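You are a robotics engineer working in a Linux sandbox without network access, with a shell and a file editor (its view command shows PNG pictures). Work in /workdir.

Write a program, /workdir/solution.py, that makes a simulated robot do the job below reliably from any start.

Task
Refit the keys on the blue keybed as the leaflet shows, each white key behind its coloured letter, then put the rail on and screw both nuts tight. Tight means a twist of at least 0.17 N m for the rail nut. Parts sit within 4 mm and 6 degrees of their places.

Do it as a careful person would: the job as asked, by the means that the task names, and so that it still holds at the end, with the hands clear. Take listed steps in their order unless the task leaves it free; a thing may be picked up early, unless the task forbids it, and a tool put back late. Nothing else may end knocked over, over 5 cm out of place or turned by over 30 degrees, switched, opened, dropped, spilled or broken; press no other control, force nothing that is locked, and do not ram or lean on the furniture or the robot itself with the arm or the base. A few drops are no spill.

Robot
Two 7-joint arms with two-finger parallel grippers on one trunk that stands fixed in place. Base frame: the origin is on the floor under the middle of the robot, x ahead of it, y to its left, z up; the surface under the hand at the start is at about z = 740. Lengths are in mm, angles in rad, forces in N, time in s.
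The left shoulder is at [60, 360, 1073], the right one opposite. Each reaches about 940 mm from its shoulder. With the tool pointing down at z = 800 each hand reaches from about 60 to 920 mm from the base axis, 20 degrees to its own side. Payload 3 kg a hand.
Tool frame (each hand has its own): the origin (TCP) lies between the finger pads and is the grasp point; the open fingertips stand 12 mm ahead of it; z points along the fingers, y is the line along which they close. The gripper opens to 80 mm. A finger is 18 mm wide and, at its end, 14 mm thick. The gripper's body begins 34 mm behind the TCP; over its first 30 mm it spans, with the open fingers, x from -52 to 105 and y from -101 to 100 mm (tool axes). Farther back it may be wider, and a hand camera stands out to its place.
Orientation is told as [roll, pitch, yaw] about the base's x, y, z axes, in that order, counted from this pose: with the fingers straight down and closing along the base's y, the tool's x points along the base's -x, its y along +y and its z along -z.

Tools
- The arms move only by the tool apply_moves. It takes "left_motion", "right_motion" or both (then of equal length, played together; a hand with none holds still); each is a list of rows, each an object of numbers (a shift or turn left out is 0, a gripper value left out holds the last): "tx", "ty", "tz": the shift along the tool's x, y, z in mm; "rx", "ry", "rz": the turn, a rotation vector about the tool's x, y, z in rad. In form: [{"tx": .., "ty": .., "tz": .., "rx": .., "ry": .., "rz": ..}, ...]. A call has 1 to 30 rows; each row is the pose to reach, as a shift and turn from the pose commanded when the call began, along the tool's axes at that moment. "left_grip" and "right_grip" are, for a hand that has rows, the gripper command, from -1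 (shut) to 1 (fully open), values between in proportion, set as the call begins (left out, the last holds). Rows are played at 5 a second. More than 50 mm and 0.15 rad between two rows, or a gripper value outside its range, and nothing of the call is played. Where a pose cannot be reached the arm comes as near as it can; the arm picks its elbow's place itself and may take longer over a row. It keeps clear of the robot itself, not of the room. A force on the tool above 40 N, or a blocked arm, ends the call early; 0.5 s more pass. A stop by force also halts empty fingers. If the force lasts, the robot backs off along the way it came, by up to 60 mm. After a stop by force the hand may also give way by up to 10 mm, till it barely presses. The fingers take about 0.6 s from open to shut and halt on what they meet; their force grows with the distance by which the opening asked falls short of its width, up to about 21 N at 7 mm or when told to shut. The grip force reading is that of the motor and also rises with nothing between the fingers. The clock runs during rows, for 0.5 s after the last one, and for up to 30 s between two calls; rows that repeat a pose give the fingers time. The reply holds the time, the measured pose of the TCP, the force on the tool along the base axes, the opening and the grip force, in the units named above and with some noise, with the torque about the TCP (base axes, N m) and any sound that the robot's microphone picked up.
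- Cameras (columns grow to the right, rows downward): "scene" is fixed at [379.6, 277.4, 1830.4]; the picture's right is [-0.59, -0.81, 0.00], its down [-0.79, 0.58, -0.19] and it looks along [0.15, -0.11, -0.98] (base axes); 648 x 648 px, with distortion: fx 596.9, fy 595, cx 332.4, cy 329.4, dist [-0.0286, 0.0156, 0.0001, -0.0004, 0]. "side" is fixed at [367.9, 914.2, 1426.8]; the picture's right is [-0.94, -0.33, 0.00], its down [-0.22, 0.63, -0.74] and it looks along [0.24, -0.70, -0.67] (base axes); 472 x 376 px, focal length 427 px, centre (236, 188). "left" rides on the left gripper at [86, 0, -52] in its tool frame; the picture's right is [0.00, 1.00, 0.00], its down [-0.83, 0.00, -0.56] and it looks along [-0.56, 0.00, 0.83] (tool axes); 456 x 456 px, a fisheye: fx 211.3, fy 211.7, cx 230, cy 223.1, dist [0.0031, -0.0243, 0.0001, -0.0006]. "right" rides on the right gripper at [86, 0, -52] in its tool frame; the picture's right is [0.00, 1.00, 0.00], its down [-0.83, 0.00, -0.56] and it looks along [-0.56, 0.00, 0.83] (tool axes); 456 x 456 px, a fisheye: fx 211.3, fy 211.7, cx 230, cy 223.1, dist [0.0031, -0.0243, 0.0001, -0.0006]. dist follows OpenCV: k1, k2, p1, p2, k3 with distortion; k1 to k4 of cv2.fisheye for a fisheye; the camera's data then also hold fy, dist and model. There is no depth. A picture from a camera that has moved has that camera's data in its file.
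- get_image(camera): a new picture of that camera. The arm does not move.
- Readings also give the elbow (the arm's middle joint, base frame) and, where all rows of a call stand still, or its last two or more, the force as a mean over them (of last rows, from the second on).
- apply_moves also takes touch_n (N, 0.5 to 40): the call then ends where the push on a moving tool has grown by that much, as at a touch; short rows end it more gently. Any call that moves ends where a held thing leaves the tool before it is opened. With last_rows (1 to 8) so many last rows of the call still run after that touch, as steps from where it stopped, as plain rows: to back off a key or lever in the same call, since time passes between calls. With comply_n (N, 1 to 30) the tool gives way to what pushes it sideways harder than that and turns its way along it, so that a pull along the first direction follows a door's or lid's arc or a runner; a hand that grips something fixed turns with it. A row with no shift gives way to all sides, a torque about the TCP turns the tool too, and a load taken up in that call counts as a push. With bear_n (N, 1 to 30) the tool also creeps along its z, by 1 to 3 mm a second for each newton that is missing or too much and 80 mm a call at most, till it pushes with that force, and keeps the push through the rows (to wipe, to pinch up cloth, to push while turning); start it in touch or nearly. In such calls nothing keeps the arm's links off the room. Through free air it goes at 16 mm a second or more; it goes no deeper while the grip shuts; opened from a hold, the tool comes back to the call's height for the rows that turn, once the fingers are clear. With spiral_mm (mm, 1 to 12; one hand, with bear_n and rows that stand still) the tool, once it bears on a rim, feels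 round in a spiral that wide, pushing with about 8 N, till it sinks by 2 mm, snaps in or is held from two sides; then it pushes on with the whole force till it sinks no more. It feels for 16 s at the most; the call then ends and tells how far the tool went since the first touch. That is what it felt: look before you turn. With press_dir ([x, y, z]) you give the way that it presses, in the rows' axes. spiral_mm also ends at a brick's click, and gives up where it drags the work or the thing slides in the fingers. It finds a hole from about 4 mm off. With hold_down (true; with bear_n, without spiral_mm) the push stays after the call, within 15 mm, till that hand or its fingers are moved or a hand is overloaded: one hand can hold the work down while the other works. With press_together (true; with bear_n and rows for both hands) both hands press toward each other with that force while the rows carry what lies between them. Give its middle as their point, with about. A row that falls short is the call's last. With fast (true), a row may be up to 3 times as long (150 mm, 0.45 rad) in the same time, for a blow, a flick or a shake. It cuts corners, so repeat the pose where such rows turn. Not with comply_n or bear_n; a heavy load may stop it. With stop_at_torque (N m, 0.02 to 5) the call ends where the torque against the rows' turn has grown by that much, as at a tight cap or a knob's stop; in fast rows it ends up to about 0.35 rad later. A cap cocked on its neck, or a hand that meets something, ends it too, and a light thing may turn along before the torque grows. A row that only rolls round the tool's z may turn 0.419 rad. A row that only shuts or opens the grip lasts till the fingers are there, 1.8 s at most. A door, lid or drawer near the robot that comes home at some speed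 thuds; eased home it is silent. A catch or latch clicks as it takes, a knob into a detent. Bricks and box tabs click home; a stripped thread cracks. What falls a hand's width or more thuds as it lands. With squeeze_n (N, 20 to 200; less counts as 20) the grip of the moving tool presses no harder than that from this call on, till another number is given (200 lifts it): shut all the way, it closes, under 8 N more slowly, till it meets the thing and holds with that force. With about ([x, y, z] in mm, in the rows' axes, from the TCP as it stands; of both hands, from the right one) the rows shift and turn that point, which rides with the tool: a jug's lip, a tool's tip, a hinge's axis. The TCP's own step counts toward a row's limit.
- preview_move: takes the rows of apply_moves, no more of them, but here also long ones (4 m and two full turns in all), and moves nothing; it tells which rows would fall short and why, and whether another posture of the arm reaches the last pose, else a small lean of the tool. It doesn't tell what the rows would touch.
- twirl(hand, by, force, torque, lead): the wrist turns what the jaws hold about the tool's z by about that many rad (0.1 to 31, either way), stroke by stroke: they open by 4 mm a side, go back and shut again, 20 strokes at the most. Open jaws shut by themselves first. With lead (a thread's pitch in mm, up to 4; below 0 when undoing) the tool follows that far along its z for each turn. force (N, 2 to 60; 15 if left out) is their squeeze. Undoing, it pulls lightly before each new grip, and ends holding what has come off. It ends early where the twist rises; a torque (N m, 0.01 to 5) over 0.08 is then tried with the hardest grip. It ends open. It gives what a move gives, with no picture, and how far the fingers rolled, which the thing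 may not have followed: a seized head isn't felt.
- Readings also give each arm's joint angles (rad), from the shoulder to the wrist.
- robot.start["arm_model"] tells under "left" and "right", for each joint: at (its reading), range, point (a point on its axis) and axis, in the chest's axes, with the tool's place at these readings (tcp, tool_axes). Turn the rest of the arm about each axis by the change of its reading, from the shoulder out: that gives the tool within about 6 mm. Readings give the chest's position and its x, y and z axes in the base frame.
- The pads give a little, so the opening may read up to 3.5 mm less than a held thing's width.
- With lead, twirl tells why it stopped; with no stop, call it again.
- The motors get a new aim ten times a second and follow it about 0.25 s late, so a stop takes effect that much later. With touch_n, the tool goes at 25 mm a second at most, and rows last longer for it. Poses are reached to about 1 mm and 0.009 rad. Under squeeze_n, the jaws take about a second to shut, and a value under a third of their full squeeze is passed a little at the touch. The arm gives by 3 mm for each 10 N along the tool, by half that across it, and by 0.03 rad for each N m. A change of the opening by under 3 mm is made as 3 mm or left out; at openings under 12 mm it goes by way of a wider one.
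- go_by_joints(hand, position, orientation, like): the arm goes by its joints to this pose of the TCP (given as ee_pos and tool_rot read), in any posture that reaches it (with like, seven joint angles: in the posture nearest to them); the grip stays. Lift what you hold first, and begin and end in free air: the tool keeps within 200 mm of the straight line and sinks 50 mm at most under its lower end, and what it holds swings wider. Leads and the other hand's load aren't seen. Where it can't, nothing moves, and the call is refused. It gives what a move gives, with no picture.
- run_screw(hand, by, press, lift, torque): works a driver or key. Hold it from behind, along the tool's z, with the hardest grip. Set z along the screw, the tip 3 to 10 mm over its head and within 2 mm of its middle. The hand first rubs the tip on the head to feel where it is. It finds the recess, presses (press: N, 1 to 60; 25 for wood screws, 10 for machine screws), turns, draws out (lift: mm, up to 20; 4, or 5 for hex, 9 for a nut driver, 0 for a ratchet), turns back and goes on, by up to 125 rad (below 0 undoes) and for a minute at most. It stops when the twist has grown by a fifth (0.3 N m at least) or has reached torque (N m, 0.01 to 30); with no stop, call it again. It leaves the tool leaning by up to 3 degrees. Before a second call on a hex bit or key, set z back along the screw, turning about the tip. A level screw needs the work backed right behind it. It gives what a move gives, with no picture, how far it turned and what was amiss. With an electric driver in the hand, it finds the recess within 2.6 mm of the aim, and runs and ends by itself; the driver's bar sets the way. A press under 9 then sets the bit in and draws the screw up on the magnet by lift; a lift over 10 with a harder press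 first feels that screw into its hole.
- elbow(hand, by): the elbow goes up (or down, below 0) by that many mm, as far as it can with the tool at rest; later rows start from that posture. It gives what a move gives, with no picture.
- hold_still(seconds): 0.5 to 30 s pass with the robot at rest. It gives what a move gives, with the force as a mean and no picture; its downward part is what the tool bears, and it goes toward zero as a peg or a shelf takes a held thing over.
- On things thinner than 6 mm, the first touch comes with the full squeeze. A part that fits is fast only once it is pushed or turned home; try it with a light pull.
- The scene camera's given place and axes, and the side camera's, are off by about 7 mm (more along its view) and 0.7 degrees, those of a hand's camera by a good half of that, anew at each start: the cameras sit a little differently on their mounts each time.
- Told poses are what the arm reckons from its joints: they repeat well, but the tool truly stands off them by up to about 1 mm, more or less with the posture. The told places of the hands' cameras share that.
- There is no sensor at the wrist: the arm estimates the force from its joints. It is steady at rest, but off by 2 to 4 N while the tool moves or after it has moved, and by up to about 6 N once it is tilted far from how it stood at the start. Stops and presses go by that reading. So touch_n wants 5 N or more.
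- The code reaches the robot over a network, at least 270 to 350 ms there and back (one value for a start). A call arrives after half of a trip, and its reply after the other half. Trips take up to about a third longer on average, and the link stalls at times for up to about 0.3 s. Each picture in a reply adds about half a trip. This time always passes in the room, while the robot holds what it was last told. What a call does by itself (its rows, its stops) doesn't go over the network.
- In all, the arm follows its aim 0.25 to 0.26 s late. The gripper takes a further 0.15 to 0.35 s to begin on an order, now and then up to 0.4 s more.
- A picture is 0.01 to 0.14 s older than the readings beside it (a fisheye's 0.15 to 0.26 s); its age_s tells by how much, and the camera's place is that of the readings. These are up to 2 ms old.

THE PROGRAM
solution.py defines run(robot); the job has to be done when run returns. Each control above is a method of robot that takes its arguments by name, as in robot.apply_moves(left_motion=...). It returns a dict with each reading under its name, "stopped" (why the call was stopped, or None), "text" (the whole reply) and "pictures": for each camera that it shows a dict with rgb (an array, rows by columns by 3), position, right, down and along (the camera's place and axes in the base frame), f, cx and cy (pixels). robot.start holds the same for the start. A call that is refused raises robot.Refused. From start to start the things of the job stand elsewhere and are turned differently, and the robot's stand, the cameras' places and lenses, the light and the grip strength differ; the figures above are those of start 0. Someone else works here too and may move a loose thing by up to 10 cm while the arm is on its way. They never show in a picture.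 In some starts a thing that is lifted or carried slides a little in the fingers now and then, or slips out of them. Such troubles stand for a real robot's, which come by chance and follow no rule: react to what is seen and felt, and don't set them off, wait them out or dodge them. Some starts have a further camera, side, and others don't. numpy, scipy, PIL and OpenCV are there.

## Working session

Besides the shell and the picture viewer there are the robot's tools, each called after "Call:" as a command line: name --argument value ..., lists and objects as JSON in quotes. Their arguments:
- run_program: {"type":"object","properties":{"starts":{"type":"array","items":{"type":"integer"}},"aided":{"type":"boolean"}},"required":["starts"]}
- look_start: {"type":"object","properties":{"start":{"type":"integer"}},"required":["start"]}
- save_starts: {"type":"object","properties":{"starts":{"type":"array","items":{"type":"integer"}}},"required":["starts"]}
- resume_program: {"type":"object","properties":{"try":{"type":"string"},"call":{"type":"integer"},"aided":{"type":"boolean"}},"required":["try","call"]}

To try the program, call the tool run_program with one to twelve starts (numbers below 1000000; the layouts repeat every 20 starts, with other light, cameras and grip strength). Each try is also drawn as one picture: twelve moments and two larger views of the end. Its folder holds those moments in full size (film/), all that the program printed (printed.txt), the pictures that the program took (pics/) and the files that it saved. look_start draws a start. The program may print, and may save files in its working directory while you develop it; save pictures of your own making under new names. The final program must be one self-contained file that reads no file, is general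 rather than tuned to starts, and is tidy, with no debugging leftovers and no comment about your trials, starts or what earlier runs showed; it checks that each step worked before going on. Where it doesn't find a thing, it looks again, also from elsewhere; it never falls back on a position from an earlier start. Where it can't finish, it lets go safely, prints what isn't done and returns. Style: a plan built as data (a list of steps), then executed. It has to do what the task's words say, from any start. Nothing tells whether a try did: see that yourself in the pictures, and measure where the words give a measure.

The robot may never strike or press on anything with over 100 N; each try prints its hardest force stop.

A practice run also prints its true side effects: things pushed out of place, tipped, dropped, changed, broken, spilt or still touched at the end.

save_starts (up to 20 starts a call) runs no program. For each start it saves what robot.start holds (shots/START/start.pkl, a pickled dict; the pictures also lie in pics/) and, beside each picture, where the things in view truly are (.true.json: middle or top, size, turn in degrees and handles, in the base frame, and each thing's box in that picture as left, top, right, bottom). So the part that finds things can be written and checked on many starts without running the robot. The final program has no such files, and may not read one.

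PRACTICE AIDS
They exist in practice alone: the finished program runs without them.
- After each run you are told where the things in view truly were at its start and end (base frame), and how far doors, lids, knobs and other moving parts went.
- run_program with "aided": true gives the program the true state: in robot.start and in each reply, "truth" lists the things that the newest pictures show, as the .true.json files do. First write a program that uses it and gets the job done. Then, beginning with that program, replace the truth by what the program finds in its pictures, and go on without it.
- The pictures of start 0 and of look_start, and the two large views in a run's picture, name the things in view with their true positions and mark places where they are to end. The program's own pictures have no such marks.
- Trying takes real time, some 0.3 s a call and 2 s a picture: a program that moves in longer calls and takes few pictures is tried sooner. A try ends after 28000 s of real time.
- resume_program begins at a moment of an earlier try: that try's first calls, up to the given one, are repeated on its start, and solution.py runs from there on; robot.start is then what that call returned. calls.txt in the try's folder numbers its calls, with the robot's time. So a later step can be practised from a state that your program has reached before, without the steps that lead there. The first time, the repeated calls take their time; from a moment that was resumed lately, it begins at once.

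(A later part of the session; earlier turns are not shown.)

```bash
cd /workdir; cat src/a_head.py src/b_shapes.py
```

```text
"""Refit an octave of keys on the keybed, put the rail on and screw both nuts tight.

Every part is a small model of convex bodies. It is found in the pictures by its colours, and its
pose is then fitted to the edges that the hand cameras see. Lengths are in mm, angles in rad.
"""
import functools
import itertools
from collections import namedtuple

import cv2
import numpy as np
from scipy import ndimage
from scipy.spatial import ConvexHull
from scipy.spatial.transform import Rotation


# ---------------------------------------------------------------- poses

def pose(x=0.0, y=0.0, z=0.0, rx=0.0, ry=0.0, rz=0.0):
    """A 4 x 4 pose from a shift and a rotation vector."""
    matrix = np.eye(4)
    matrix[:3, :3] = cv2.Rodrigues(np.array([rx, ry, rz], float))[0]
    matrix[:3, 3] = x, y, z
    return matrix


def offset(start, end):
    """Shift and rotation vector that lead from one pose to another, along the axes of the first."""
    step = np.linalg.inv(start) @ end
    return np.r_[step[:3, 3], Rotation.from_matrix(step[:3, :3]).as_rotvec()]


def carry(matrix, points):
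    return np.asarray(points, float) @ matrix[:3, :3].T + matrix[:3, 3]


def heading(matrix):
    """The turn of a pose about the vertical, read from its y axis."""
    return np.arctan2(-matrix[0, 1], matrix[1, 1])


def unit(vectors):
    return vectors / (np.linalg.norm(vectors, axis=-1, keepdims=True) + 1e-12)


def grid(*axes):
    return np.array(list(itertools.product(*axes)), float)


# ---------------------------------------------------------------- the parts' shapes

# A paint is a band of tints (log red / green, log green / blue) from its palest to its fullest look,
# with the band's half width and the least and most brightness.
PAINTS = {
    'white': ((0.00, 0.03), (0.06, 0.17), 0.09, 115, 999), 'black': ((0.01, 0.07), (0.07, 0.23), 0.11, 0, 125),
    'bed': ((-0.12, -0.07), (-0.28, -0.28), 0.11, 15, 190), 'felt': ((0.50, 0.00), (1.20, 0.15), 0.22, 10, 160),
    'rail': ((0.23, 0.22), (0.36, 0.40), 0.14, 12, 135), 'brass': ((0.15, 0.78), (0.32, 1.90), 0.21, 12, 999),
    'mat': ((-0.13, 0.27), (-0.32, 0.45), 0.12, 25, 180), 'wood': ((0.20, 0.40), (0.32, 0.62), 0.11, 70, 999),
    'red': ((0.44, 0.14), (1.40, 0.30), 0.15, 30, 190), 'orange': ((0.19, 0.31), (0.85, 1.00), 0.11, 50, 999),
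    'yellow': ((0.05, 0.42), (0.25, 1.50), 0.11, 60, 999), 'green': ((-0.13, 0.27), (-0.80, 0.85), 0.12, 30, 999),
    'teal': ((-0.20, 0.10), (-1.10, 0.08), 0.12, 35, 999), 'blue': ((-0.09, -0.09), (-0.60, -0.65), 0.12, 30, 999),
    'purple': ((0.14, -0.12), (0.45, -0.70), 0.12, 30, 999), 'pink': ((0.17, 0.00), (0.58, -0.06), 0.11, 95, 999),
    'dark': ((0.00, 0.00), (0.10, 0.30), 3.00, 0, 150),
}
SLACK = {'white': 1.9, 'rail': 1.9, 'brass': 1.9}  # for paints that shade or glare change most
USUAL_COLOURS = {'mat': (85, 100, 74), 'wood': (188, 148, 92)}  # pictures are balanced to show these


class Body:
    """A convex body of one paint. Cameras find it by the rim of its top face or by its outline."""

    def __init__(self, corners, paint=None, seen_by=None):
        self.corners, self.paint, self.seen_by = np.array(corners, float), paint, seen_by
        hull = ConvexHull(self.corners)
        self.planes = np.unique(hull.equations.round(5), axis=0)
        self.flat = np.ptp(self.corners[:, 2]) < 0.5
        self.volume = hull.volume
        rows, skin = [], [self.corners]
        for face, (triangle, neighbours) in enumerate(zip(hull.simplices, hull.neighbors)):
            for opposite, other in enumerate(neighbours):
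                normals = hull.equations[[face, other], :3]
                start, end = self.corners[np.delete(triangle, opposite)]
                length = np.linalg.norm(end - start)
                if other > face and normals[0] @ normals[1] < 0.9999 and length > 1:
                    count = round(np.sqrt(length) / 1.25)
                    rows += [[start + (end - start) * (i + 0.5) / count, (end - start) / count, *normals]
                             for i in range(count)]
                    skin.append(np.linspace(start, end, int(length / 9) + 2)[1:-1])
        self.edges = np.array(rows)  # the middle of a piece of edge, the piece, and the normals of its two faces
        self.skin = np.vstack(skin)
        self.core = self.skin - np.clip(self.skin - self.corners.mean(axis=0), -4.5, 4.5)

    def hides(self, eye, points):
        """Which lines of sight from the eye to the points pass through the body."""
        near = self.planes[:, :3] @ eye + self.planes[:, 3] + 0.3
        far = points @ self.planes[:, :3].T + self.planes[:, 3] + 0.3
        cut = near / (near - far + 1e-9)
        enter = np.where(near > 0, np.where(far < 0, cut, 2), 0).max(axis=1)
        leave = np.where((near <= 0) & (far > 0), cut, 1).min(axis=1)
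        return enter < leave


def outside(planes, points):
    """How far points lie outside a convex body; below zero within it."""
    return (points @ planes[:, :3].T + planes[:, 3]).max(axis=-1)


def block(x, y, z, paint=None, seen_by=None):
    return Body(grid(x, y, z), paint, seen_by)


def disc(x, y, radius, z, paint=None, seen_by=None, sides=16):
    turns = np.arange(sides) * 2 * np.pi / sides
    return Body([(x + radius * np.cos(t), y + radius * np.sin(t), h) for t in turns for h in z], paint, seen_by)


def around(middle, size):
    return middle - size / 2, middle + size / 2


class Shape:
    """Bodies in a frame whose origin lies in the middle of the part's underside."""

    def __init__(self, kind, bodies):
        self.kind, self.bodies = kind, bodies
        self.sweep = {'nut': 0.01, 'rail': np.pi}.get(kind, 2 * np.pi)  # a further turn shows nothing new
        self.solid = [body for body in bodies if not body.flat]
        self.plain = self.solid if kind in ('black', 'nut') else []  # where these overlap in a picture, no edge shows
        self.corners = np.vstack([body.corners for body in bodies])
        self.middle = (self.corners.min(axis=0) + self.corners.max(axis=0)) / 2
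        self.skin = np.vstack([body.skin for body in self.solid])
        self.core = np.vstack([body.core for body in self.solid if body.volume > 1000])  # a stud fills a nut's boss
        edges, owners = [], []
        for body in bodies:
            if body.seen_by:
                beyond = body.edges[:, 0] + 0.1 * (body.edges[:, 2] + body.edges[:, 3])
                joined = np.zeros(len(beyond), bool)
                for other in self.solid:
                    if other is not body and other.paint == body.paint:
                        joined |= outside(other.planes, beyond) < 0.15
                edges += list(body.edges[~joined])
                owners += [body] * int((~joined).sum())
        self.edges = np.array(edges)
        self.paints = np.array([body.paint for body in owners])
        self.by_top = np.array([body.seen_by == 'top' for body in owners])
        self.on_flat = np.array([body.flat for body in owners])


PIN_X = [-86.95 + 14.1 * i for i in range(5)] + [-16.79 + 13.43 * i for i in range(7)] + [82.25]
WHITE_NOTES = {'C': (0, 'red'), 'D': (2, 'orange'), 'E': (4, 'yellow'), 'F': (5, 'green'),
               'G': (7, 'teal'), 'A': (9, 'blue'), 'B': (11, 'purple'), 'high C': (12, 'pink')}
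DOTS = [paint for _, paint in WHITE_NOTES.values()]
BLACK_NOTES = {'C sharp': 1, 'D sharp': 3, 'F sharp': 6, 'G sharp': 8, 'A sharp': 10}
LETTER_X = {note: (i - 3.5) * 23.5 for i, note in enumerate(WHITE_NOTES)}
STUD_X, STUD_Y, STUD_TOP, RAIL_TOP, POST_TOP, KEY_REST = 108.0, 82.0, 83.0, 71.0, 59.0, 27.0
KEY_HEIGHT, THREAD_LENGTH, THREAD_PITCH = 20.0, 6.0, 1.0


def bed_shape():
    bodies = [block((-119.5, 119.5), (-107.5, 107.5), (6, 18.7), 'bed', 'top'),
              block((-97, 97), (-80.1, -68.2), (19.6, 19.8), 'felt', 'top'),
              block((-97, 97), (87, 96.6), (18.7, 27), 'felt')]
    bodies += [disc(LETTER_X[note], -96.2, 8.2, (18.7, 18.8), paint, 'top', 12)
               for note, (_, paint) in WHITE_NOTES.items()]
    for i, x in enumerate(PIN_X):
        y = 9.8 if i in BLACK_NOTES.values() else -18.2
        bodies += [block(around(x, 11), around(y, 9), (18.7, KEY_REST), 'felt', 'outline'),
                   block(around(x, 2.5), around(y, 2.5), (KEY_REST, 41)),
                   block(around(x, 2.5), around(STUD_Y, 2.5), (18.7, 46))]
    for x in (-STUD_X, STUD_X):
        bodies += [block(around(x, 20), around(STUD_Y, 40), (18.7, POST_TOP), 'bed', 'top'),
                   disc(x, STUD_Y, 3, (POST_TOP, STUD_TOP), sides=6)]
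    return Shape('bed', bodies)


def white_shape(note):
    pin, paint = WHITE_NOTES[note]
    tail = PIN_X[pin] - LETTER_X[note]
    width = 22.5 if pin == 12 else 13.1 if pin < 5 else 12.4
    return Shape('white', [block(around(tail, width), (-40, 90), (0, 20), 'white', 'top'),
                           block(around(0, 22.5), (-90, -40), (0, 20), 'white', 'top'),
                           disc(0, -73, 8.1, (20, 20.1), paint, 'top'),
                           block(around(tail, 4), around(75, 7), (20, 20.1), 'dark', 'top')])


def black_shape():
    front = np.vstack([grid((-6, 6), (-64, 23), (0, 20)), grid((-4.7, 4.7), (-57, 22.9), (30.6,))])
    shape = Shape('black', [Body(front, 'black', 'outline'), block((-6, 6), (23, 64), (0, 20), 'black', 'outline'),
                            block(around(0, 4), around(49, 7), (20, 20.1), 'dark', 'top')])
    shape.paints[shape.edges[:, 0, 1] < -63] = 'dark'  # the glossy front mirrors what lies before it
    return shape


def rail_shape():
    return Shape('rail', [block((-16, 16), (-120, 120), (0, 12), 'rail', 'outline')]
                 + [disc(0, y, 3.8, (12, 12.1), 'dark', 'top', 12) for y in (-STUD_X, STUD_X)])


def nut_shape():
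    return Shape('nut', [disc(0, 0, 12.3, (5.5, 14), 'brass', 'outline', 24),
                         disc(0, 0, 7, (0, 5.5), 'brass', 'outline'), disc(0, 0, 3, (14, 14.1), 'dark', 'top', 10)])


def leaflet_shape():
    """An A3 board that leans back on its stand, away from the middle of its foot along x."""
    board = carry(pose(ry=-np.pi / 3), grid((0, 297), (-210, 210), (-1, 0)))
    return Shape('leaflet', [Body(board, 'white', 'outline'), Body(np.vstack([board, board * (1, 1, 0)]))])


@functools.lru_cache
def finger_shape(opening):
    """Both fingers in the tool's frame."""
    bodies = []
    for side in (-1, 1):
        inner = opening / 2
        bodies += [block((-9, 9), side * (inner + np.array([0, 14])), (-10, 12)),
                   Body(np.vstack([grid((-10, 10), side * (inner + np.array([0, 15])), (-10,)),
                                   grid((-11, 11), side * (inner + np.array([4, 30])), (-26, -36))]))]
    return Shape('fingers', bodies)


@functools.lru_cache
def hand_shape(opening):
    """Fingers, gripper body, camera and wrist in the tool's frame."""
    return Shape('hand', finger_shape(opening).bodies + [block((-52, 52), (-101, 101), (-100, -34)),
                                                         block((52, 105), (-35, 35), (-100, -34)),
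                                                         block((-55, 55), (-55, 55), (-260, -100))])


class Thing:
    """A shape at a pose in the base frame. Parts that sit on the bed ride with it."""

    def __init__(self, shape, place):
        self.shape, self.place, self.riders = shape, place, []
        self.match = self.evidence = 0.0

    @property
    def middle(self):
        return carry(self.place, self.shape.middle)

    def members(self):
        """Its own shape and those of its riders, each with its pose in the base frame."""
        return [(self.shape, self.place)] + [(shape, self.place @ seat) for shape, seat in self.riders]

    def skin(self):
        return np.vstack([carry(place, shape.skin) for shape, place in self.members()])


def twins(shape, place):
    """The poses in which a part looks and fits the same."""
    count = {'nut': 12, 'rail': 2}.get(shape.kind, 1)
    return [place @ pose(rz=2 * np.pi * i / count) for i in range(count)]


class Solids:
    """The bodies of some things in the base frame, to test for room."""

    def __init__(self, things):
        self.bodies = [(body.planes @ np.linalg.inv(place), carry(place, body.skin))
                       for thing in things for shape, place in thing.members() for body in shape.solid]
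        self.low = np.array([skin.min(axis=0) for _, skin in self.bodies])
        self.high = np.array([skin.max(axis=0) for _, skin in self.bodies])

    def near(self, low, high, within):
        apart = np.maximum(self.low - high, low - self.high).max(axis=1)
        return [self.bodies[i] for i in np.flatnonzero(apart < within)]

    def distance(self, points, within=25.0):
        rooms = [outside(planes, points) for planes, _ in self.near(points.min(axis=0), points.max(axis=0), within)]
        return np.min(rooms + [np.full(len(points), within)], axis=0)

    def gap(self, thing, within=20.0):
        """The least room between a thing and these bodies, below zero where they overlap."""
        other = Solids([thing])
        for (planes, skin), low, high in zip(other.bodies, other.low, other.high):
            for own_planes, own_skin in self.near(low, high, max(within, 0)):
                within = min(within, outside(own_planes, skin).min(), outside(planes, own_skin).min())
        return within

    def lift(self, points, margin):
        """By how much the points have to rise, to be over all of these bodies by a margin."""
        needs = [-np.inf]
        for (planes, _), low, high in zip(self.bodies, self.low - margin, self.high + margin):
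            over = points[((points[:, :2] > low[:2]) & (points[:, :2] < high[:2])).all(axis=1)]
            upward = planes[:, 2] > -1e-6
            slope = np.where(upward, np.maximum(planes[:, 2], 1e-6), planes[:, 2])
            ways = (margin - over @ planes[:, :3].T - planes[:, 3]) / slope
            top, bottom = ways[:, upward].min(axis=1), ways[:, ~upward].max(axis=1)
            needs.append(top[top > bottom].max(initial=-np.inf))
        return max(needs)


BED, BLACK, RAIL, NUT, LEAFLET = bed_shape(), black_shape(), rail_shape(), nut_shape(), leaflet_shape()
NUT_OVER = pose(z=19.5, ry=np.pi)  # turns a nut over about the middle of its disc
SWEPT = Shape('swept', [disc(0, 0, 114, (-100, -34), sides=24)])  # the room that a twirling hand takes

# Each part's shape and its seat in the bed's frame: x runs up the scale, y to the back.
# A nut's seat is where it rests before it is screwed down.
Part = namedtuple('Part', 'shape seat')
PARTS = {
    **{note: Part(white_shape(note), pose(LETTER_X[note], 6.8, KEY_REST)) for note in WHITE_NOTES},
    **{note: Part(BLACK, pose(PIN_X[pin], 32.8, KEY_REST)) for note, pin in BLACK_NOTES.items()},
    'rail': Part(RAIL, pose(0, STUD_Y, POST_TOP, rz=np.pi / 2)),
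    'left nut': Part(NUT, pose(-STUD_X, STUD_Y, RAIL_TOP + THREAD_LENGTH)),
    'right nut': Part(NUT, pose(STUD_X, STUD_Y, RAIL_TOP + THREAD_LENGTH)),
}
```

```bash
cd /workdir; cat src/c_vision.py
```

```text
# ---------------------------------------------------------------- seeing

SIGHT = 375.0  # beyond this a hand camera shows too little of an edge
Marks = namedtuple('Marks', 'points pixels normals scale weights paints by_top')


def sample(image, pixels):
    return np.float32(cv2.remap(image, np.ascontiguousarray(pixels, np.float32), None, cv2.INTER_LINEAR))


def likeness(rgb, paint, slack=1.0):
    """How well colours agree with a paint, from 0 to 1. Slack allows for deep shade and glare."""
    pale, full, width, dark, bright = PAINTS[paint]
    width, dark, bright = width * slack, dark / slack, bright * np.sqrt(slack)
    band = np.subtract(full, pale)
    tint = -np.diff(np.log(rgb + 6), axis=-1) - pale
    off = ((tint - np.clip(tint @ band / (band @ band), 0, 1)[..., None] * band) ** 2).sum(axis=-1) / width ** 2
    level = rgb.mean(axis=-1) + 1
    agree = 1 / ((1 + off ** 3) * (1 + (dark / level) ** 6) * (1 + (level / bright) ** 6))
    return np.maximum(agree, 1 / (1 + (level / 45) ** 4)) if paint == 'black' else agree


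class Camera:
    """What is known of a camera's colours and of the way that it sits on its mount."""

    def __init__(self):
        self.gain, self.error = np.ones(3, np.float32), np.zeros(6)
        self.doubt = np.r_[[3.0] * 3, [0.007] * 3]

    def balance(self, views):
        """Take the brightness and the colour cast out of its pictures, going by the mats and the table."""
        views = [view for view in views if view.camera is self]
        for _ in range(2):
            colours = np.vstack([view.rgb[30:-130:3, 60:-60:3].reshape(-1, 3) for view in views])
            patches = {paint: colours[likeness(colours, paint) > 0.3] for paint in USUAL_COLOURS}
            gains = [USUAL_COLOURS[paint] / np.median(patch, axis=0) for paint, patch in patches.items() if len(patch)]
            gain = np.float32(np.mean(gains or [1], axis=0))
            self.gain *= gain
            for view in views:
                view.rgb, view.maps = view.rgb * gain, {}


class View:
    def __init__(self, picture, camera, tool=None, opening=0.0):
        self.camera, self.tool, self.jitter, self.maps = camera, tool, np.zeros(6), {}
        self.rgb = picture['rgb'] * camera.gain
        self.told = np.eye(4)
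        left, _, right = np.linalg.svd(np.array([picture['right'], picture['down'], picture['along']], float).T)
        self.told[:3, :3], self.told[:3, 3] = left @ right, picture['position']
        self.focal = np.array([picture['f'], picture.get('fy', picture['f'])])
        self.centre = np.array([picture['cx'], picture['cy']])
        self.dist = np.array(picture.get('dist', np.zeros(5)), float)
        self.fisheye = picture.get('model') == 'fisheye'
        self.fingers = [] if tool is None else [(finger_shape(round(opening)), tool)]

    @property
    def place(self):
        return self.told @ pose(*(self.camera.error + self.jitter))

    def lens(self, rays):
        radius = np.hypot(rays[..., 0], rays[..., 1]) + 1e-9
        k = self.dist
        if self.fisheye:
            bent = np.minimum(np.arctan2(radius, rays[..., 2]), 1.4)
            bent = bent * np.polyval([k[3], k[2], k[1], k[0], 1], bent ** 2)
        else:
            bent = np.minimum(radius / np.maximum(rays[..., 2], 1), 1.5)
            bent = bent * np.polyval([k[4], k[1], k[0], 1], bent ** 2)
        return self.centre + self.focal * rays[..., :2] * (bent / radius)[..., None]

    def project(self, points):
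        return self.lens(carry(np.linalg.inv(self.place), points))

    def slopes(self, points):
        """How far each point moves in the picture for each mm along the base axes (n x 2 x 3)."""
        return (self.project(points[:, None] + 0.05 * np.eye(3)) - self.project(points)[:, None]).swapaxes(1, 2) / 0.05

    def shows(self, points, things=()):
        """Which points lie in the picture and are hidden neither by the hand nor by the things."""
        pixels, eye = self.project(points), self.place[:3, 3]
        size = np.array(self.rgb.shape[1::-1])
        shown = ((pixels > 4) & (pixels < size - 5)).all(axis=1)
        if self.tool is not None:
            rays = (points - eye) @ self.tool[:3, :3]
            shown &= np.linalg.norm(pixels - size / 2, axis=1) < size[0] / 2 - 7
            shown &= np.arctan2(-rays[:, 0], rays[:, 2]) < 1.34
        for shape, place in self.fingers + [member for thing in things for member in thing.members()]:
            inward = np.linalg.inv(place)
            for body in shape.solid:
                if body.volume > 250:  # a pin is too thin to hide anything
                    shown[shown] = ~body.hides(carry(inward, eye), carry(inward, points[shown]))
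        return shown

    def paint_map(self, paint):
        """How well each pixel agrees with a paint, from 0 to 255."""
        if paint not in self.maps:
            self.maps[paint] = np.uint8(255 * likeness(cv2.GaussianBlur(self.rgb, (0, 0), 0.8), paint) + 0.5)
        return self.maps[paint]

    def covered(self, paint, things):
        """The pixels at which these things show a paint."""
        mask = np.zeros(self.rgb.shape[:2], np.uint8)
        for shape, place in (member for thing in things for member in thing.members()):
            for body in (body for body in shape.bodies if body.paint == paint):
                pixels, along = np.int32(self.project(carry(place, body.skin)).round()), body.skin[:, 1]
                for y in np.arange(along.min(), along.max(), 10):
                    cv2.fillConvexPoly(mask, cv2.convexHull(pixels[np.abs(along - y - 5) < 15]), 1)
        return cv2.dilate(mask, np.ones((3, 3)))

    def marks(self, thing, others):
        """The points on a thing's edges that this picture should show, with their outward normals."""
        parts, eye = [], self.place[:3, 3]
        for shape, place in thing.members():
            edges = shape.edges @ place[:3, :3].T
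            edges[:, 0] += place[:3, 3]
            facing = np.einsum('nfk,nk->nf', edges[:, 2:], unit(eye - edges[:, 0]))
            upward = np.where(shape.on_flat[:, None], shape.edges[:, 2:, 2], edges[:, 2:, 2]) > 0.72
            inner = np.where(shape.by_top[:, None], upward, facing > 0)
            use = (inner.sum(axis=1) == 1) & ((facing * inner).sum(axis=1) > 0.12 * shape.by_top)
            outward = np.einsum('nfk,nf->nk', edges[:, 2:], np.where(shape.by_top[:, None], ~inner, True) * 1.0)
            behind = edges[:, 0] + unit(outward) + 60 * unit(edges[:, 0] - eye)
            for body in shape.plain:
                use &= shape.by_top | ~body.hides(*(carry(np.linalg.inv(place), end) for end in (eye, behind)))
            parts.append((edges[use, 0], edges[use, 1], outward[use], shape.paints[use], shape.by_top[use]))
        points, along, outward, paints, by_top = map(np.concatenate, zip(*parts))
        shown = np.linalg.norm(points - eye, axis=1) < (SIGHT if self.fisheye else np.inf)
        shown[shown] = self.shows(points[shown], [thing] + [other for other in others if other is not thing])
        points, slopes = points[shown], self.slopes(points[shown])
        along, outward = (np.einsum('nij,nj->ni', slopes, way[shown]) for way in (along, outward))
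        normals = unit(along[:, ::-1] * [1, -1])
        normals *= np.sign((normals * outward).sum(axis=1))[:, None]
        scale = np.maximum(1, 0.6 * self.focal[0] / np.linalg.norm(points - eye, axis=1))
        weights = np.minimum(1, np.linalg.norm(along, axis=1) / 5)
        return Marks(points, self.project(points), normals, scale, weights, paints[shown], by_top[shown])

    def find_edges(self, marks, reach):
        """For each mark the pixel of the nearest fitting edge along its normal, and how sure that is."""
        steps = np.arange(-reach - 3, reach + 3.1, 0.5)
        across = marks.normals * marks.scale[:, None]
        line = marks.pixels[:, None] + across[:, None] * steps[:, None]
        colours = np.mean([sample(self.rgb, line + k * across[:, None, ::-1] * [1, -1]) for k in (-1, 0, 1)], axis=0)
        slope = np.linalg.norm(ndimage.gaussian_filter1d(colours, 1.2, axis=1, order=1), axis=2)
        colours = ndimage.uniform_filter1d(colours, 3, axis=1)
        agree, allow = np.zeros((2,) + colours.shape[:2])
        for paint in set(marks.paints):
            own = marks.paints == paint
            agree[own], allow[own] = (likeness(colours[own], paint, slack) for slack in (1, SLACK.get(paint, 1)))
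            if paint == 'black':  # under glare
                allow[own] = np.maximum(allow[own], likeness(colours[own], 'white'))
        inside, outside, middle = np.s_[:, 1:-9], np.s_[:, 9:-1], np.s_[:, 5:-5]
        level = np.log(colours.mean(axis=2) + 10)
        lighter_inside = np.where(np.isin(marks.paints, ('black', 'dark')), -1, marks.by_top)[:, None]
        shading = np.clip(4 * lighter_inside * (level[:, 2:-8] - level[:, 8:-2]), 0, 1)
        contrast = np.clip(4 * np.abs(np.log((colours[:, 2:-8] + 10) / (colours[:, 8:-2] + 10))).max(axis=2), 0, 1)
        worth = np.max([agree[inside] - agree[outside], agree[inside] * shading,
                        0.5 * (allow[inside] - agree[outside]) * contrast], axis=0)
        before, peak, after = slope[:, 4:-6], slope[middle], slope[:, 6:-4]
        worth *= (peak >= before) & (peak > after)
        worth *= peak / (peak + 1.0)
        rows = np.arange(len(worth))
        best = rows, (worth / (1 + (steps[5:-5] / reach) ** 2)).argmax(axis=1)
        bend = np.minimum(before[best] - 2 * peak[best] + after[best], -1e-6)
        found = steps[5:-5][best[1]] + np.clip(0.25 * (before[best] - after[best]) / bend, -0.25, 0.25)
        return marks.pixels + across * found[:, None], np.clip((worth[best] - 0.1) / 0.3, 0, 1)


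def levers(slopes, points, place):
    """How the pixels follow a shift and turn along the axes of a pose, from their slopes in the base frame."""
    arms = (points - place[:3, 3]).reshape(slopes.shape[:1] + (1,) * (slopes.ndim - 2) + (3,))
    return np.concatenate([slopes @ place[:3, :3], np.cross(arms, slopes) @ place[:3, :3]], axis=-1)


def snap(thing, views, others, doubt):
    """Coarse fit: try many poses within the doubt, and keep the one that has the paint inside the edges."""
    random = np.random.default_rng(0)
    for shrink, gap in ((1.0, 3.5), (0.5, 2.5), (0.25, 2.0)):
        tries = random.normal(size=(700, 6)) * doubt * shrink * random.uniform(0.3, 1, (700, 1))
        tries[0] = 0
        score = np.zeros(len(tries))
        for view in views:
            marks = view.marks(thing, others)
            moves = levers(view.slopes(marks.points), marks.points, thing.place)
            for paint in set(marks.paints):
                pick = np.flatnonzero(marks.paints == paint)
                pick = pick[::1 + len(pick) // 80]
                pixels = marks.pixels[pick] + (moves[pick] @ tries.T).transpose(2, 0, 1)
                across = marks.normals[pick] * marks.scale[pick, None] * gap
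                image = view.paint_map(paint)
                score += (sample(image, pixels - across) - sample(image, pixels + across)).sum(axis=1)
        thing.place = thing.place @ pose(*tries[score.argmax()])


def fit(things, views, others, doubts, jitter=False, calibrate=False, reaches=(4, 2.5, 1.5)):
    """Fine fit: move the things, within their doubts, till their edges lie on those in the pictures.

    With jitter each picture may be a little off its told place; with calibrate the cameras' mounts
    are fitted too. Each thing's match becomes the share of its edges that were found in place,
    and its evidence the amount by which these outweigh the others.
    """
    cameras = list({view.camera: None for view in views})
    unknowns = things + views + cameras
    columns = {unknown: slice(6 * i, 6 * i + 6) for i, unknown in enumerate(unknowns)}
    sigma = np.concatenate(list(doubts) + [np.r_[[0.3] * 3, [0.001] * 3] * jitter] * len(views)
                           + [camera.doubt * calibrate for camera in cameras])
    starts = [thing.place for thing in things] + [view.jitter for view in views] + [c.error for c in cameras]
    change = np.zeros(len(sigma))
    for reach in reaches:
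        seen = [(thing, view, view.marks(thing, things + others)) for thing in things for view in views]
        seen = [(thing, view, marks, carry(np.linalg.inv(thing.place), marks.points), *view.find_edges(marks, reach))
                for thing, view, marks in seen if len(marks.points)]
        for _ in range(3):
            normal, gradient = np.eye(len(sigma)), change.copy()
            hits = {thing: np.zeros(2) for thing in things}
            for thing, view, marks, own, found, sure in seen:
                points = carry(thing.place, own)
                across = marks.normals / marks.scale[:, None]
                miss = ((view.project(points) - found) * across).sum(axis=1)
                slopes = np.einsum('ni,nij->nj', across, view.slopes(points))
                by_camera = -levers(slopes, points, view.place)
                where = np.r_[columns[thing], columns[view], columns[view.camera]]
                rows = np.hstack([levers(slopes, points, thing.place), by_camera, by_camera]) * sigma[where]
                weight = marks.weights * sure / (1 + (miss / (0.5 * reach)) ** 2) ** 2 / 0.5 ** 2
                normal[np.ix_(where, where)] += rows.T @ (rows * weight[:, None])
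                gradient[where] += rows.T @ (weight * miss)
                hits[thing] += marks.weights @ (sure * (np.abs(miss) < 1.0)), marks.weights.sum()
            change -= np.linalg.solve(normal, gradient)
            for unknown, start in zip(unknowns, starts):
                step = (change * sigma)[columns[unknown]]
                if unknown in things:
                    unknown.place = start @ pose(*step)
                elif unknown in views:
                    unknown.jitter = start + step
                else:
                    unknown.error = start + step
    for thing in things:
        found, sought = hits[thing]
        thing.match, thing.evidence = found / (sought + 1), found - sought / 2


class TopView:
    """The pictures laid onto level planes, to look for parts by the paints that known things do not explain."""
    CELL = 2.5

    def __init__(self, views, low, high, known=()):
        self.views, self.known, self.looks, self.maps = views, known, {}, {}
        self.xs, self.ys = (np.arange(a, b, self.CELL) for a, b in zip(low, high))

    def paint_map(self, paint, height):
        height = 5 * round(height / 5)
        if height not in self.looks:
            points = np.stack(np.meshgrid(self.xs, self.ys, [height]), axis=-1)[:, :, 0]
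            self.looks[height] = []
            for view in self.views:
                rays = view.place[:3, 3] - points
                weight = unit(rays)[..., 2] ** 6 / np.abs(rays[..., 2]) ** 2
                shown = unit(rays)[..., 2] > 0.45
                shown[shown] = view.shows(points[shown])
                self.looks[height].append((view, np.float32(view.project(points)), np.float32(weight * shown)))
        if (paint, height) not in self.maps:
            looks = self.looks[height]
            total = sum(weight * sample(view.paint_map(paint) * (1 - view.covered(paint, self.known)), pixels)
                        for view, pixels, weight in looks)
            self.maps[paint, height] = total / (255 * sum(look[2] for look in looks) + 1e-12)
        return self.maps[paint, height]

    def paint_at(self, paint, points):
        cells = (points[None, :, :2] - (self.xs[0], self.ys[0])) / self.CELL
        return sample(self.paint_map(paint, points[0, 2]), cells)[0]

    def stencils(self, members, turn):
        """For each paint that shows from above: its height and a filter that answers to it."""
        tops = [(body, carry(pose(rz=turn) @ place, body.corners)) for shape, place in members for body in shape.bodies
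                if body.paint not in (None, 'dark') and (not body.flat or place[2, 2] > 0.7)]
        tops.sort(key=lambda top: top[1][:, 2].max())
        half = int(max(np.abs(corners[:, :2]).max() for _, corners in tops) / self.CELL) + 6
        canvas = np.zeros((2 * (2 * half + 1),) * 2, np.uint8)
        heights = {}
        for body, corners in tops:
            heights.setdefault(body.paint, corners[:, 2].max())
            outline = cv2.convexHull(np.int32((corners[:, :2] * 2 / self.CELL + 2 * half + 0.5) * 16))
            cv2.fillConvexPoly(canvas, outline, list(heights).index(body.paint) + 1, shift=4)
        for number, (paint, height) in enumerate(heights.items(), 1):
            inside = cv2.resize(np.float32(canvas == number), None, fx=0.5, fy=0.5, interpolation=cv2.INTER_AREA)
            ring = cv2.dilate(inside, np.ones((11, 11))) - cv2.dilate(inside, np.ones((3, 3)))
            if paint in DOTS:
                ring *= cv2.resize(np.float32(canvas > 0), None, fx=0.5, fy=0.5, interpolation=cv2.INTER_AREA)
            if inside.any():
                yield paint, height, inside / inside.sum() - ring / ring.sum()

    def search(self, thing, count):
        """The likeliest poses of a thing that is slid and turned on the level at which it lies."""
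        rest = pose(*-thing.place[:2, 3]) @ thing.place
        members = [(shape, pose(*-thing.place[:2, 3]) @ place) for shape, place in thing.members()]
        turns = np.arange(0, thing.shape.sweep if abs(rest[2, 2]) > 0.99 else 2 * np.pi, np.pi / 36)
        scores = np.array([np.mean([np.sqrt(np.maximum(cv2.filter2D(self.paint_map(paint, height), -1, stencil), 0))
                                    for paint, height, stencil in self.stencils(members, turn)], axis=0) ** 2
                           for turn in turns])
        best = scores.max(axis=0)
        peaks = np.argwhere((best == ndimage.maximum_filter(best, 13)) & (best > 0.1))
        peaks = sorted(map(tuple, peaks), key=lambda peak: -best[peak])[:count]
        self.last = [best[p] for p in peaks]  #D
        return [pose(self.xs[column], self.ys[row], rz=turns[scores[:, row, column].argmax()]) @ rest
                for row, column in peaks]
```

```bash
cd /workdir; cat src/d_bench.py
```

```text
# ---------------------------------------------------------------- what lies where

TABLE = 740.0
GOOD_MATCH = {'bed': 0.48, 'white': 0.64, 'black': 0.56, 'rail': 0.6, 'nut': 0.55, 'leaflet': 0.4}
LEAST_EVIDENCE = {'white': 20, 'black': 14, 'rail': 20, 'nut': 7}
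LAYERS = {'white': 0, 'black': 0, 'rail': 1, 'nut': 2}
# Doubts: how far a thing may be off along and about its own axes.
UNSURE = np.array([5, 5, 4, 0.015, 0.015, 0.05])
NUDGED = np.array([2, 2, 0.7, 0.004, 0.01, 0.015])
TUMBLED = np.array([6, 6, 8, 0.1, 0.2, 0.07])
IN_HAND = np.array([0.5, 3, 2, 0.04, 0.01, 0.005])
SEATED = np.array([0.5, 1, 1.5, 0.015, 0.01, 0.005])
LEAFLET_UNSURE = np.array([45, 45, 0, 0, 0, 0.13])
BED_UNSURE = np.array([6, 6, 0.3, 0.002, 0.002, 0.04])
BED_NUDGED = np.array([1.5, 1.5, 0.5, 0.001, 0.001, 0.01])


def well_seen(thing, lenience=0.0):
    return thing.match > GOOD_MATCH[thing.shape.kind] - lenience


def beyond_doubt(thing):
    return thing.match > 0.85 and thing.evidence > 40


def lying(shape, level, quarters=0):
    """A thing that lies on a level, rolled about its long axis. A nut's fourth lie is to lean on rim and boss."""
    roll = 0.8 if shape is NUT and quarters == 3 else quarters * np.pi / 2
    lowest = carry(pose(ry=roll), shape.corners)[:, 2].min()
    return Thing(shape, pose(z=level - lowest, ry=roll))


def miss(thing, place):
    """How far a thing's farthest corner is off a pose."""
    corners = thing.shape.corners * ((0, 0, 1) if thing.shape is NUT else 1)
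    return min(np.abs(carry(np.linalg.inv(twin) @ thing.place, corners) - corners).max()
               for twin in twins(thing.shape, place))


class Bench:
    """The bed with the parts that are fitted, the leaflet, and the loose parts whose places are known."""

    def __init__(self):
        self.bed = Thing(BED, pose(z=TABLE))
        self.leaflet = Thing(LEAFLET, pose(2000, 0, TABLE))
        self.fitted = {}
        self.loose, self.spurned = [], []
        self.top = None  # the top view of the last search
        self.lenience = 0.0  # by how much a thing that is expected may look worse, when a step is tried again

    @property
    def things(self):
        return [self.bed, self.leaflet] + self.loose

    @property
    def level(self):
        return self.bed.place[2, 3]

    def solids(self, but=None):
        return Solids([thing for thing in self.things if thing is not but])

    def seats(self, shape):
        """The poses that the next part of a shape may take on the bed."""
        name = next(name for name, part in PARTS.items() if part.shape is shape and name not in self.fitted)
        return twins(shape, self.bed.place @ PARTS[name].seat)

    def set_fitted(self, name, seat):
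        """Note where on the bed a part sits; None takes it off."""
        self.fitted.pop(name, None)
        if seat is not None:
            self.fitted[name] = seat
        self.bed.riders = [(PARTS[name].shape, seat) for name, seat in self.fitted.items()]

    def missing(self):
        """The shapes of the parts that are neither fitted nor found."""
        shapes = [part.shape for name, part in PARTS.items() if name not in self.fitted]
        for thing in self.loose:
            shapes.remove(thing.shape)
        return shapes

    def track(self, thing, views, doubt):
        """Fit a thing near its known pose. The pose changes only if the pictures show it there."""
        before, results = thing.place, []
        guesses = [(before, False, 0), (before, True, 0.1)]
        if thing.shape is NUT and doubt is NUDGED:  # only a close look tells which way up a loose nut lies
            guesses.append((before @ NUT_OVER, True, 0.15))
        for guess, coarse, handicap in guesses:
            thing.place = guess
            if coarse:
                snap(thing, views, self.things, doubt * 2)
            fit([thing], views, self.things, [doubt], jitter=len(views) > 1)
            results.append((thing.match - handicap, thing.match, thing.evidence, thing.place))
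        _, thing.match, thing.evidence, place = max(results, key=lambda result: result[0])
        seen = well_seen(thing, self.lenience)
        thing.place = place if seen else before
        return seen

    def sits(self, name, views):
        """Whether the pictures show a part on its seat; None where they cannot tell."""
        shape, known = PARTS[name].shape, self.fitted.get(name)
        seat = self.bed.place @ (PARTS[name].seat if known is None else known)
        if shape is BLACK:  # from straight above, its empty slot looks just as dark
            eyes = [carry(np.linalg.inv(seat), view.place[:3, 3]) for view in views]
            views = [view for view, eye in zip(views, eyes) if abs(eye[0]) > 0.5 * (eye[2] - 30)]
        thing = Thing(shape, seat)
        self.set_fitted(name, None)
        others = [other for other in self.things if other not in self.doubles(name)]
        fit([thing], views, others, [SEATED], reaches=(2.5, 1.5))
        self.set_fitted(name, known)
        self.last = round(thing.match, 2), round(thing.evidence), round(miss(thing, seat), 1)  #D
        if thing.match > 0.53:
            return bool(miss(thing, seat) < 3)
        return False if thing.evidence < -2.5 else None

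    def doubles(self, name):
        """The loose thing, if any, that may just be a part on its seat, seen amiss."""
        shape, seat = PARTS[name]
        return [thing for thing in self.loose if thing.shape is shape and miss(thing, self.bed.place @ seat) < 20][:1]

    def seems_off(self, name, views):
        """Whether the pictures show a fitted part's seat empty. What lies under the rail or a nut cannot leave."""
        covered = any(LAYERS[PARTS[other].shape.kind] > LAYERS[PARTS[name].shape.kind] for other in self.fitted)
        return not covered and self.sits(name, views) is False

    def review(self, views):
        """Bring up to date which parts are fitted."""
        for name, (shape, seat) in PARTS.items():
            if name in self.fitted:
                if self.seems_off(name, views):
                    print('  review: off', name, self.last)  #D
                    self.set_fitted(name, None)
            elif (shape in self.missing() or self.doubles(name)) and self.sits(name, views):
                print('  review: on', name, self.last)  #D
                self.loose = [thing for thing in self.loose if thing not in self.doubles(name)]
                self.set_fitted(name, seat)

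    def find_leaflet(self, views):
        """If the pictures do not show where it stands, keep clear of all the room behind the bed."""
        x, y = self.bed.place[:2, 3]
        self.leaflet.place = pose(x + 190, y, self.level)
        if not self.track(self.leaflet, views, LEAFLET_UNSURE / 2):
            self.leaflet.place = pose(x + 145, y, self.level)
        print('leaflet', self.leaflet.place[:3, 3].round(), round(heading(self.leaflet.place), 2), round(self.leaflet.match, 2))  #D

    def find_bed(self, views, middle, radius, calibrate=False):
        top, before = TopView(views, middle - radius, middle + radius), self.bed.place
        self.bed.place = pose(z=self.level)
        for place in top.search(self.bed, 2):
            self.bed.place = place
            snap(self.bed, views, [], BED_UNSURE)
            fit([self.bed], views, [], [BED_UNSURE], True, calibrate, reaches=(8, 6, 4, 2.5, 1.5))
            print('bed', self.bed.place[:3, 3].round(1), round(self.bed.match, 2))  #D
            if well_seen(self.bed):
                return True
        self.bed.place = before
        return False

    def candidates(self, top, lies, doubt, spare):
        """The poses that the pictures and the laws of rest allow for the missing parts, lying in these ways."""
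        missing, solids = self.missing(), self.solids()
        for (height, quarters), shape in itertools.product(lies, dict.fromkeys(missing)):
            if shape is BLACK and quarters == 2:  # it does not stand on its cap
                continue
            things = (Thing(shape, place) for place in top.search(lying(shape, self.level + height, quarters), 40))
            things = (thing for thing in things if self.on_table(thing, top, solids) and not self.buried(thing, 0.5)
                      and self.afloat(thing, solids) < 12)
            for rough in list(itertools.islice(things, missing.count(shape) + spare)):
                for turn in (0, np.pi) if shape is BLACK or (shape is NUT and quarters % 2) else (0,):
                    thing = Thing(shape, pose(*rough.middle, rz=turn) @ pose(*-rough.middle) @ rough.place)
                    for size in (1, 0.6) if doubt is TUMBLED else (1,):
                        snap(thing, top.views, self.things, doubt * size)
                        fit([thing], top.views, self.things, [doubt * size], reaches=(5, 4, 2.5, 1.5))
                    self.tried.append((thing, height, quarters))  #D
                    if well_seen(thing) and self.on_table(thing, top, solids):
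                        if beyond_doubt(thing) or self.afloat(thing, solids) < 4:
                            yield thing

    def find_loose(self, views, low, high, fallen=False):
        """Search the pictures for the missing parts: upright, or if they may have fallen, in any lie and on things.

        Tells what else looked like a missing part, but was seen too poorly to be taken for it.
        """
        self.tried = []  #D
        self.top = top = TopView(views, low, high, self.things)
        found = list(self.candidates(top, [(6, 0)], UNSURE, 3))
        if fallen and sum(map(beyond_doubt, found)) < len(self.missing()):
            found += self.candidates(top, grid((6,), range(4)), TUMBLED, 2)
            middle = self.bed.place[:2, 3]
            if (middle > low - 100).all() and (middle < high + 100).all():
                top = TopView(views, middle - 240, middle + 240, self.things)
                found += self.candidates(top, grid((22, 38, 54), range(4)), TUMBLED, 1)
        least, hunches = (1 - 5 * self.lenience) * (1 if fallen else 0.3), []
        for thing in found:
            thing.evidence *= 0.4 ** sum(Solids([thing]).distance(point[None])[0] < 10 for point in self.spurned)
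        for thing in sorted(found, key=lambda thing: -thing.evidence):
            took = thing.shape in self.missing() and thing.evidence > least * LEAST_EVIDENCE[thing.shape.kind] and not self.buried(thing, 0.1) and not self.at_seat(thing)  #D
            print('  found', took, thing.shape.kind, thing.place[:3, 3].round(), 'roll', round(np.arctan2(-thing.place[2, 0], thing.place[2, 2]), 2), 'pitch', round(thing.place[2, 1], 2), round(thing.evidence), round(thing.match, 2), round(thing.ground, 2))  #D
            if thing.shape in self.missing() and not self.buried(thing, 0.1) and not self.at_seat(thing):
                if thing.evidence > least * LEAST_EVIDENCE[thing.shape.kind]:
                    self.loose.append(thing)
                elif all(np.linalg.norm(thing.middle - hunch.middle) > 80 for hunch in hunches):
                    hunches.append(thing)
        return hunches

    def spurn(self, thing):
        """Forget a thing that may be a mere likeness, and trust the next find at its place less."""
        self.loose.remove(thing)
        self.spurned.append(thing.middle)

    def in_tray(self, points):
        """Whether any of the points lies within a tray: under the level of its mat, which a narrow rim runs round."""
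        rim = [(x + dx, y + dy, self.level + 9) for x, y, _ in points[points[:, 2] < self.level + 7]
               for dx, dy in grid((-6, 6), (-6, 6))]
        return bool(rim) and self.top.paint_at('mat', np.array(rim)).max() > 0.6

    def at_seat(self, thing):
        return any(shape is thing.shape and miss(thing, self.bed.place @ seat) < 4 for shape, seat in PARTS.values())

    def in_the_way(self):
        """The loose things that lie on the bed, the uppermost first."""
        inward = np.linalg.inv(self.bed.place)
        things = sorted(self.loose, key=lambda thing: -thing.middle[2])
        return [thing for thing in things if (np.abs(carry(inward, thing.skin())[:, :2]) < (112, 100)).all(axis=1).any()]

    def on_table(self, thing, top, solids):
        """Whether a thing is in full view, with table, mat or known things round it."""
        skin = thing.skin()
        ring = np.vstack([skin[::4] + step for step in grid((-22, 22), (-22, 22), (0,))])
        ring[:, 2] = skin[:, 2].mean()
        ring = ring[Solids([thing]).distance(ring) > 10]
        ring[:, 2] = self.level + 10
        ground = (top.paint_at('mat', ring) + top.paint_at('wood', ring) > 0.3) | (solids.distance(ring) < 12)
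        thing.ground = ground.mean()  #D
        behind = carry(np.linalg.inv(self.leaflet.place), skin.mean(axis=0))
        return (ground.mean() > 0.6 and (behind[0] < 15 or abs(behind[1]) > 210)
                and any(view.shows(skin).mean() > 0.85 for view in top.views))

    def afloat(self, thing, solids):
        """How far a thing is from all that could bear it: a mat, the rail's blocks or a known thing."""
        return min(thing.skin()[:, 2].min() - self.level - (19 if thing.shape is RAIL else 11), solids.gap(thing))

    def buried(self, thing, share):
        """Whether more than a share of a thing lies within known things or under the table's top."""
        core = carry(thing.place, thing.shape.core)
        return np.mean((self.solids().distance(core) < 0) | (core[:, 2] < self.level - 1)) > share

    def calibrate(self, views):
        """Fit all things and the cameras' mounts together."""
        doubts = [BED_UNSURE] + [UNSURE] * len(self.loose)
        fit([self.bed] + self.loose, views, [], doubts, jitter=True, calibrate=True)
```

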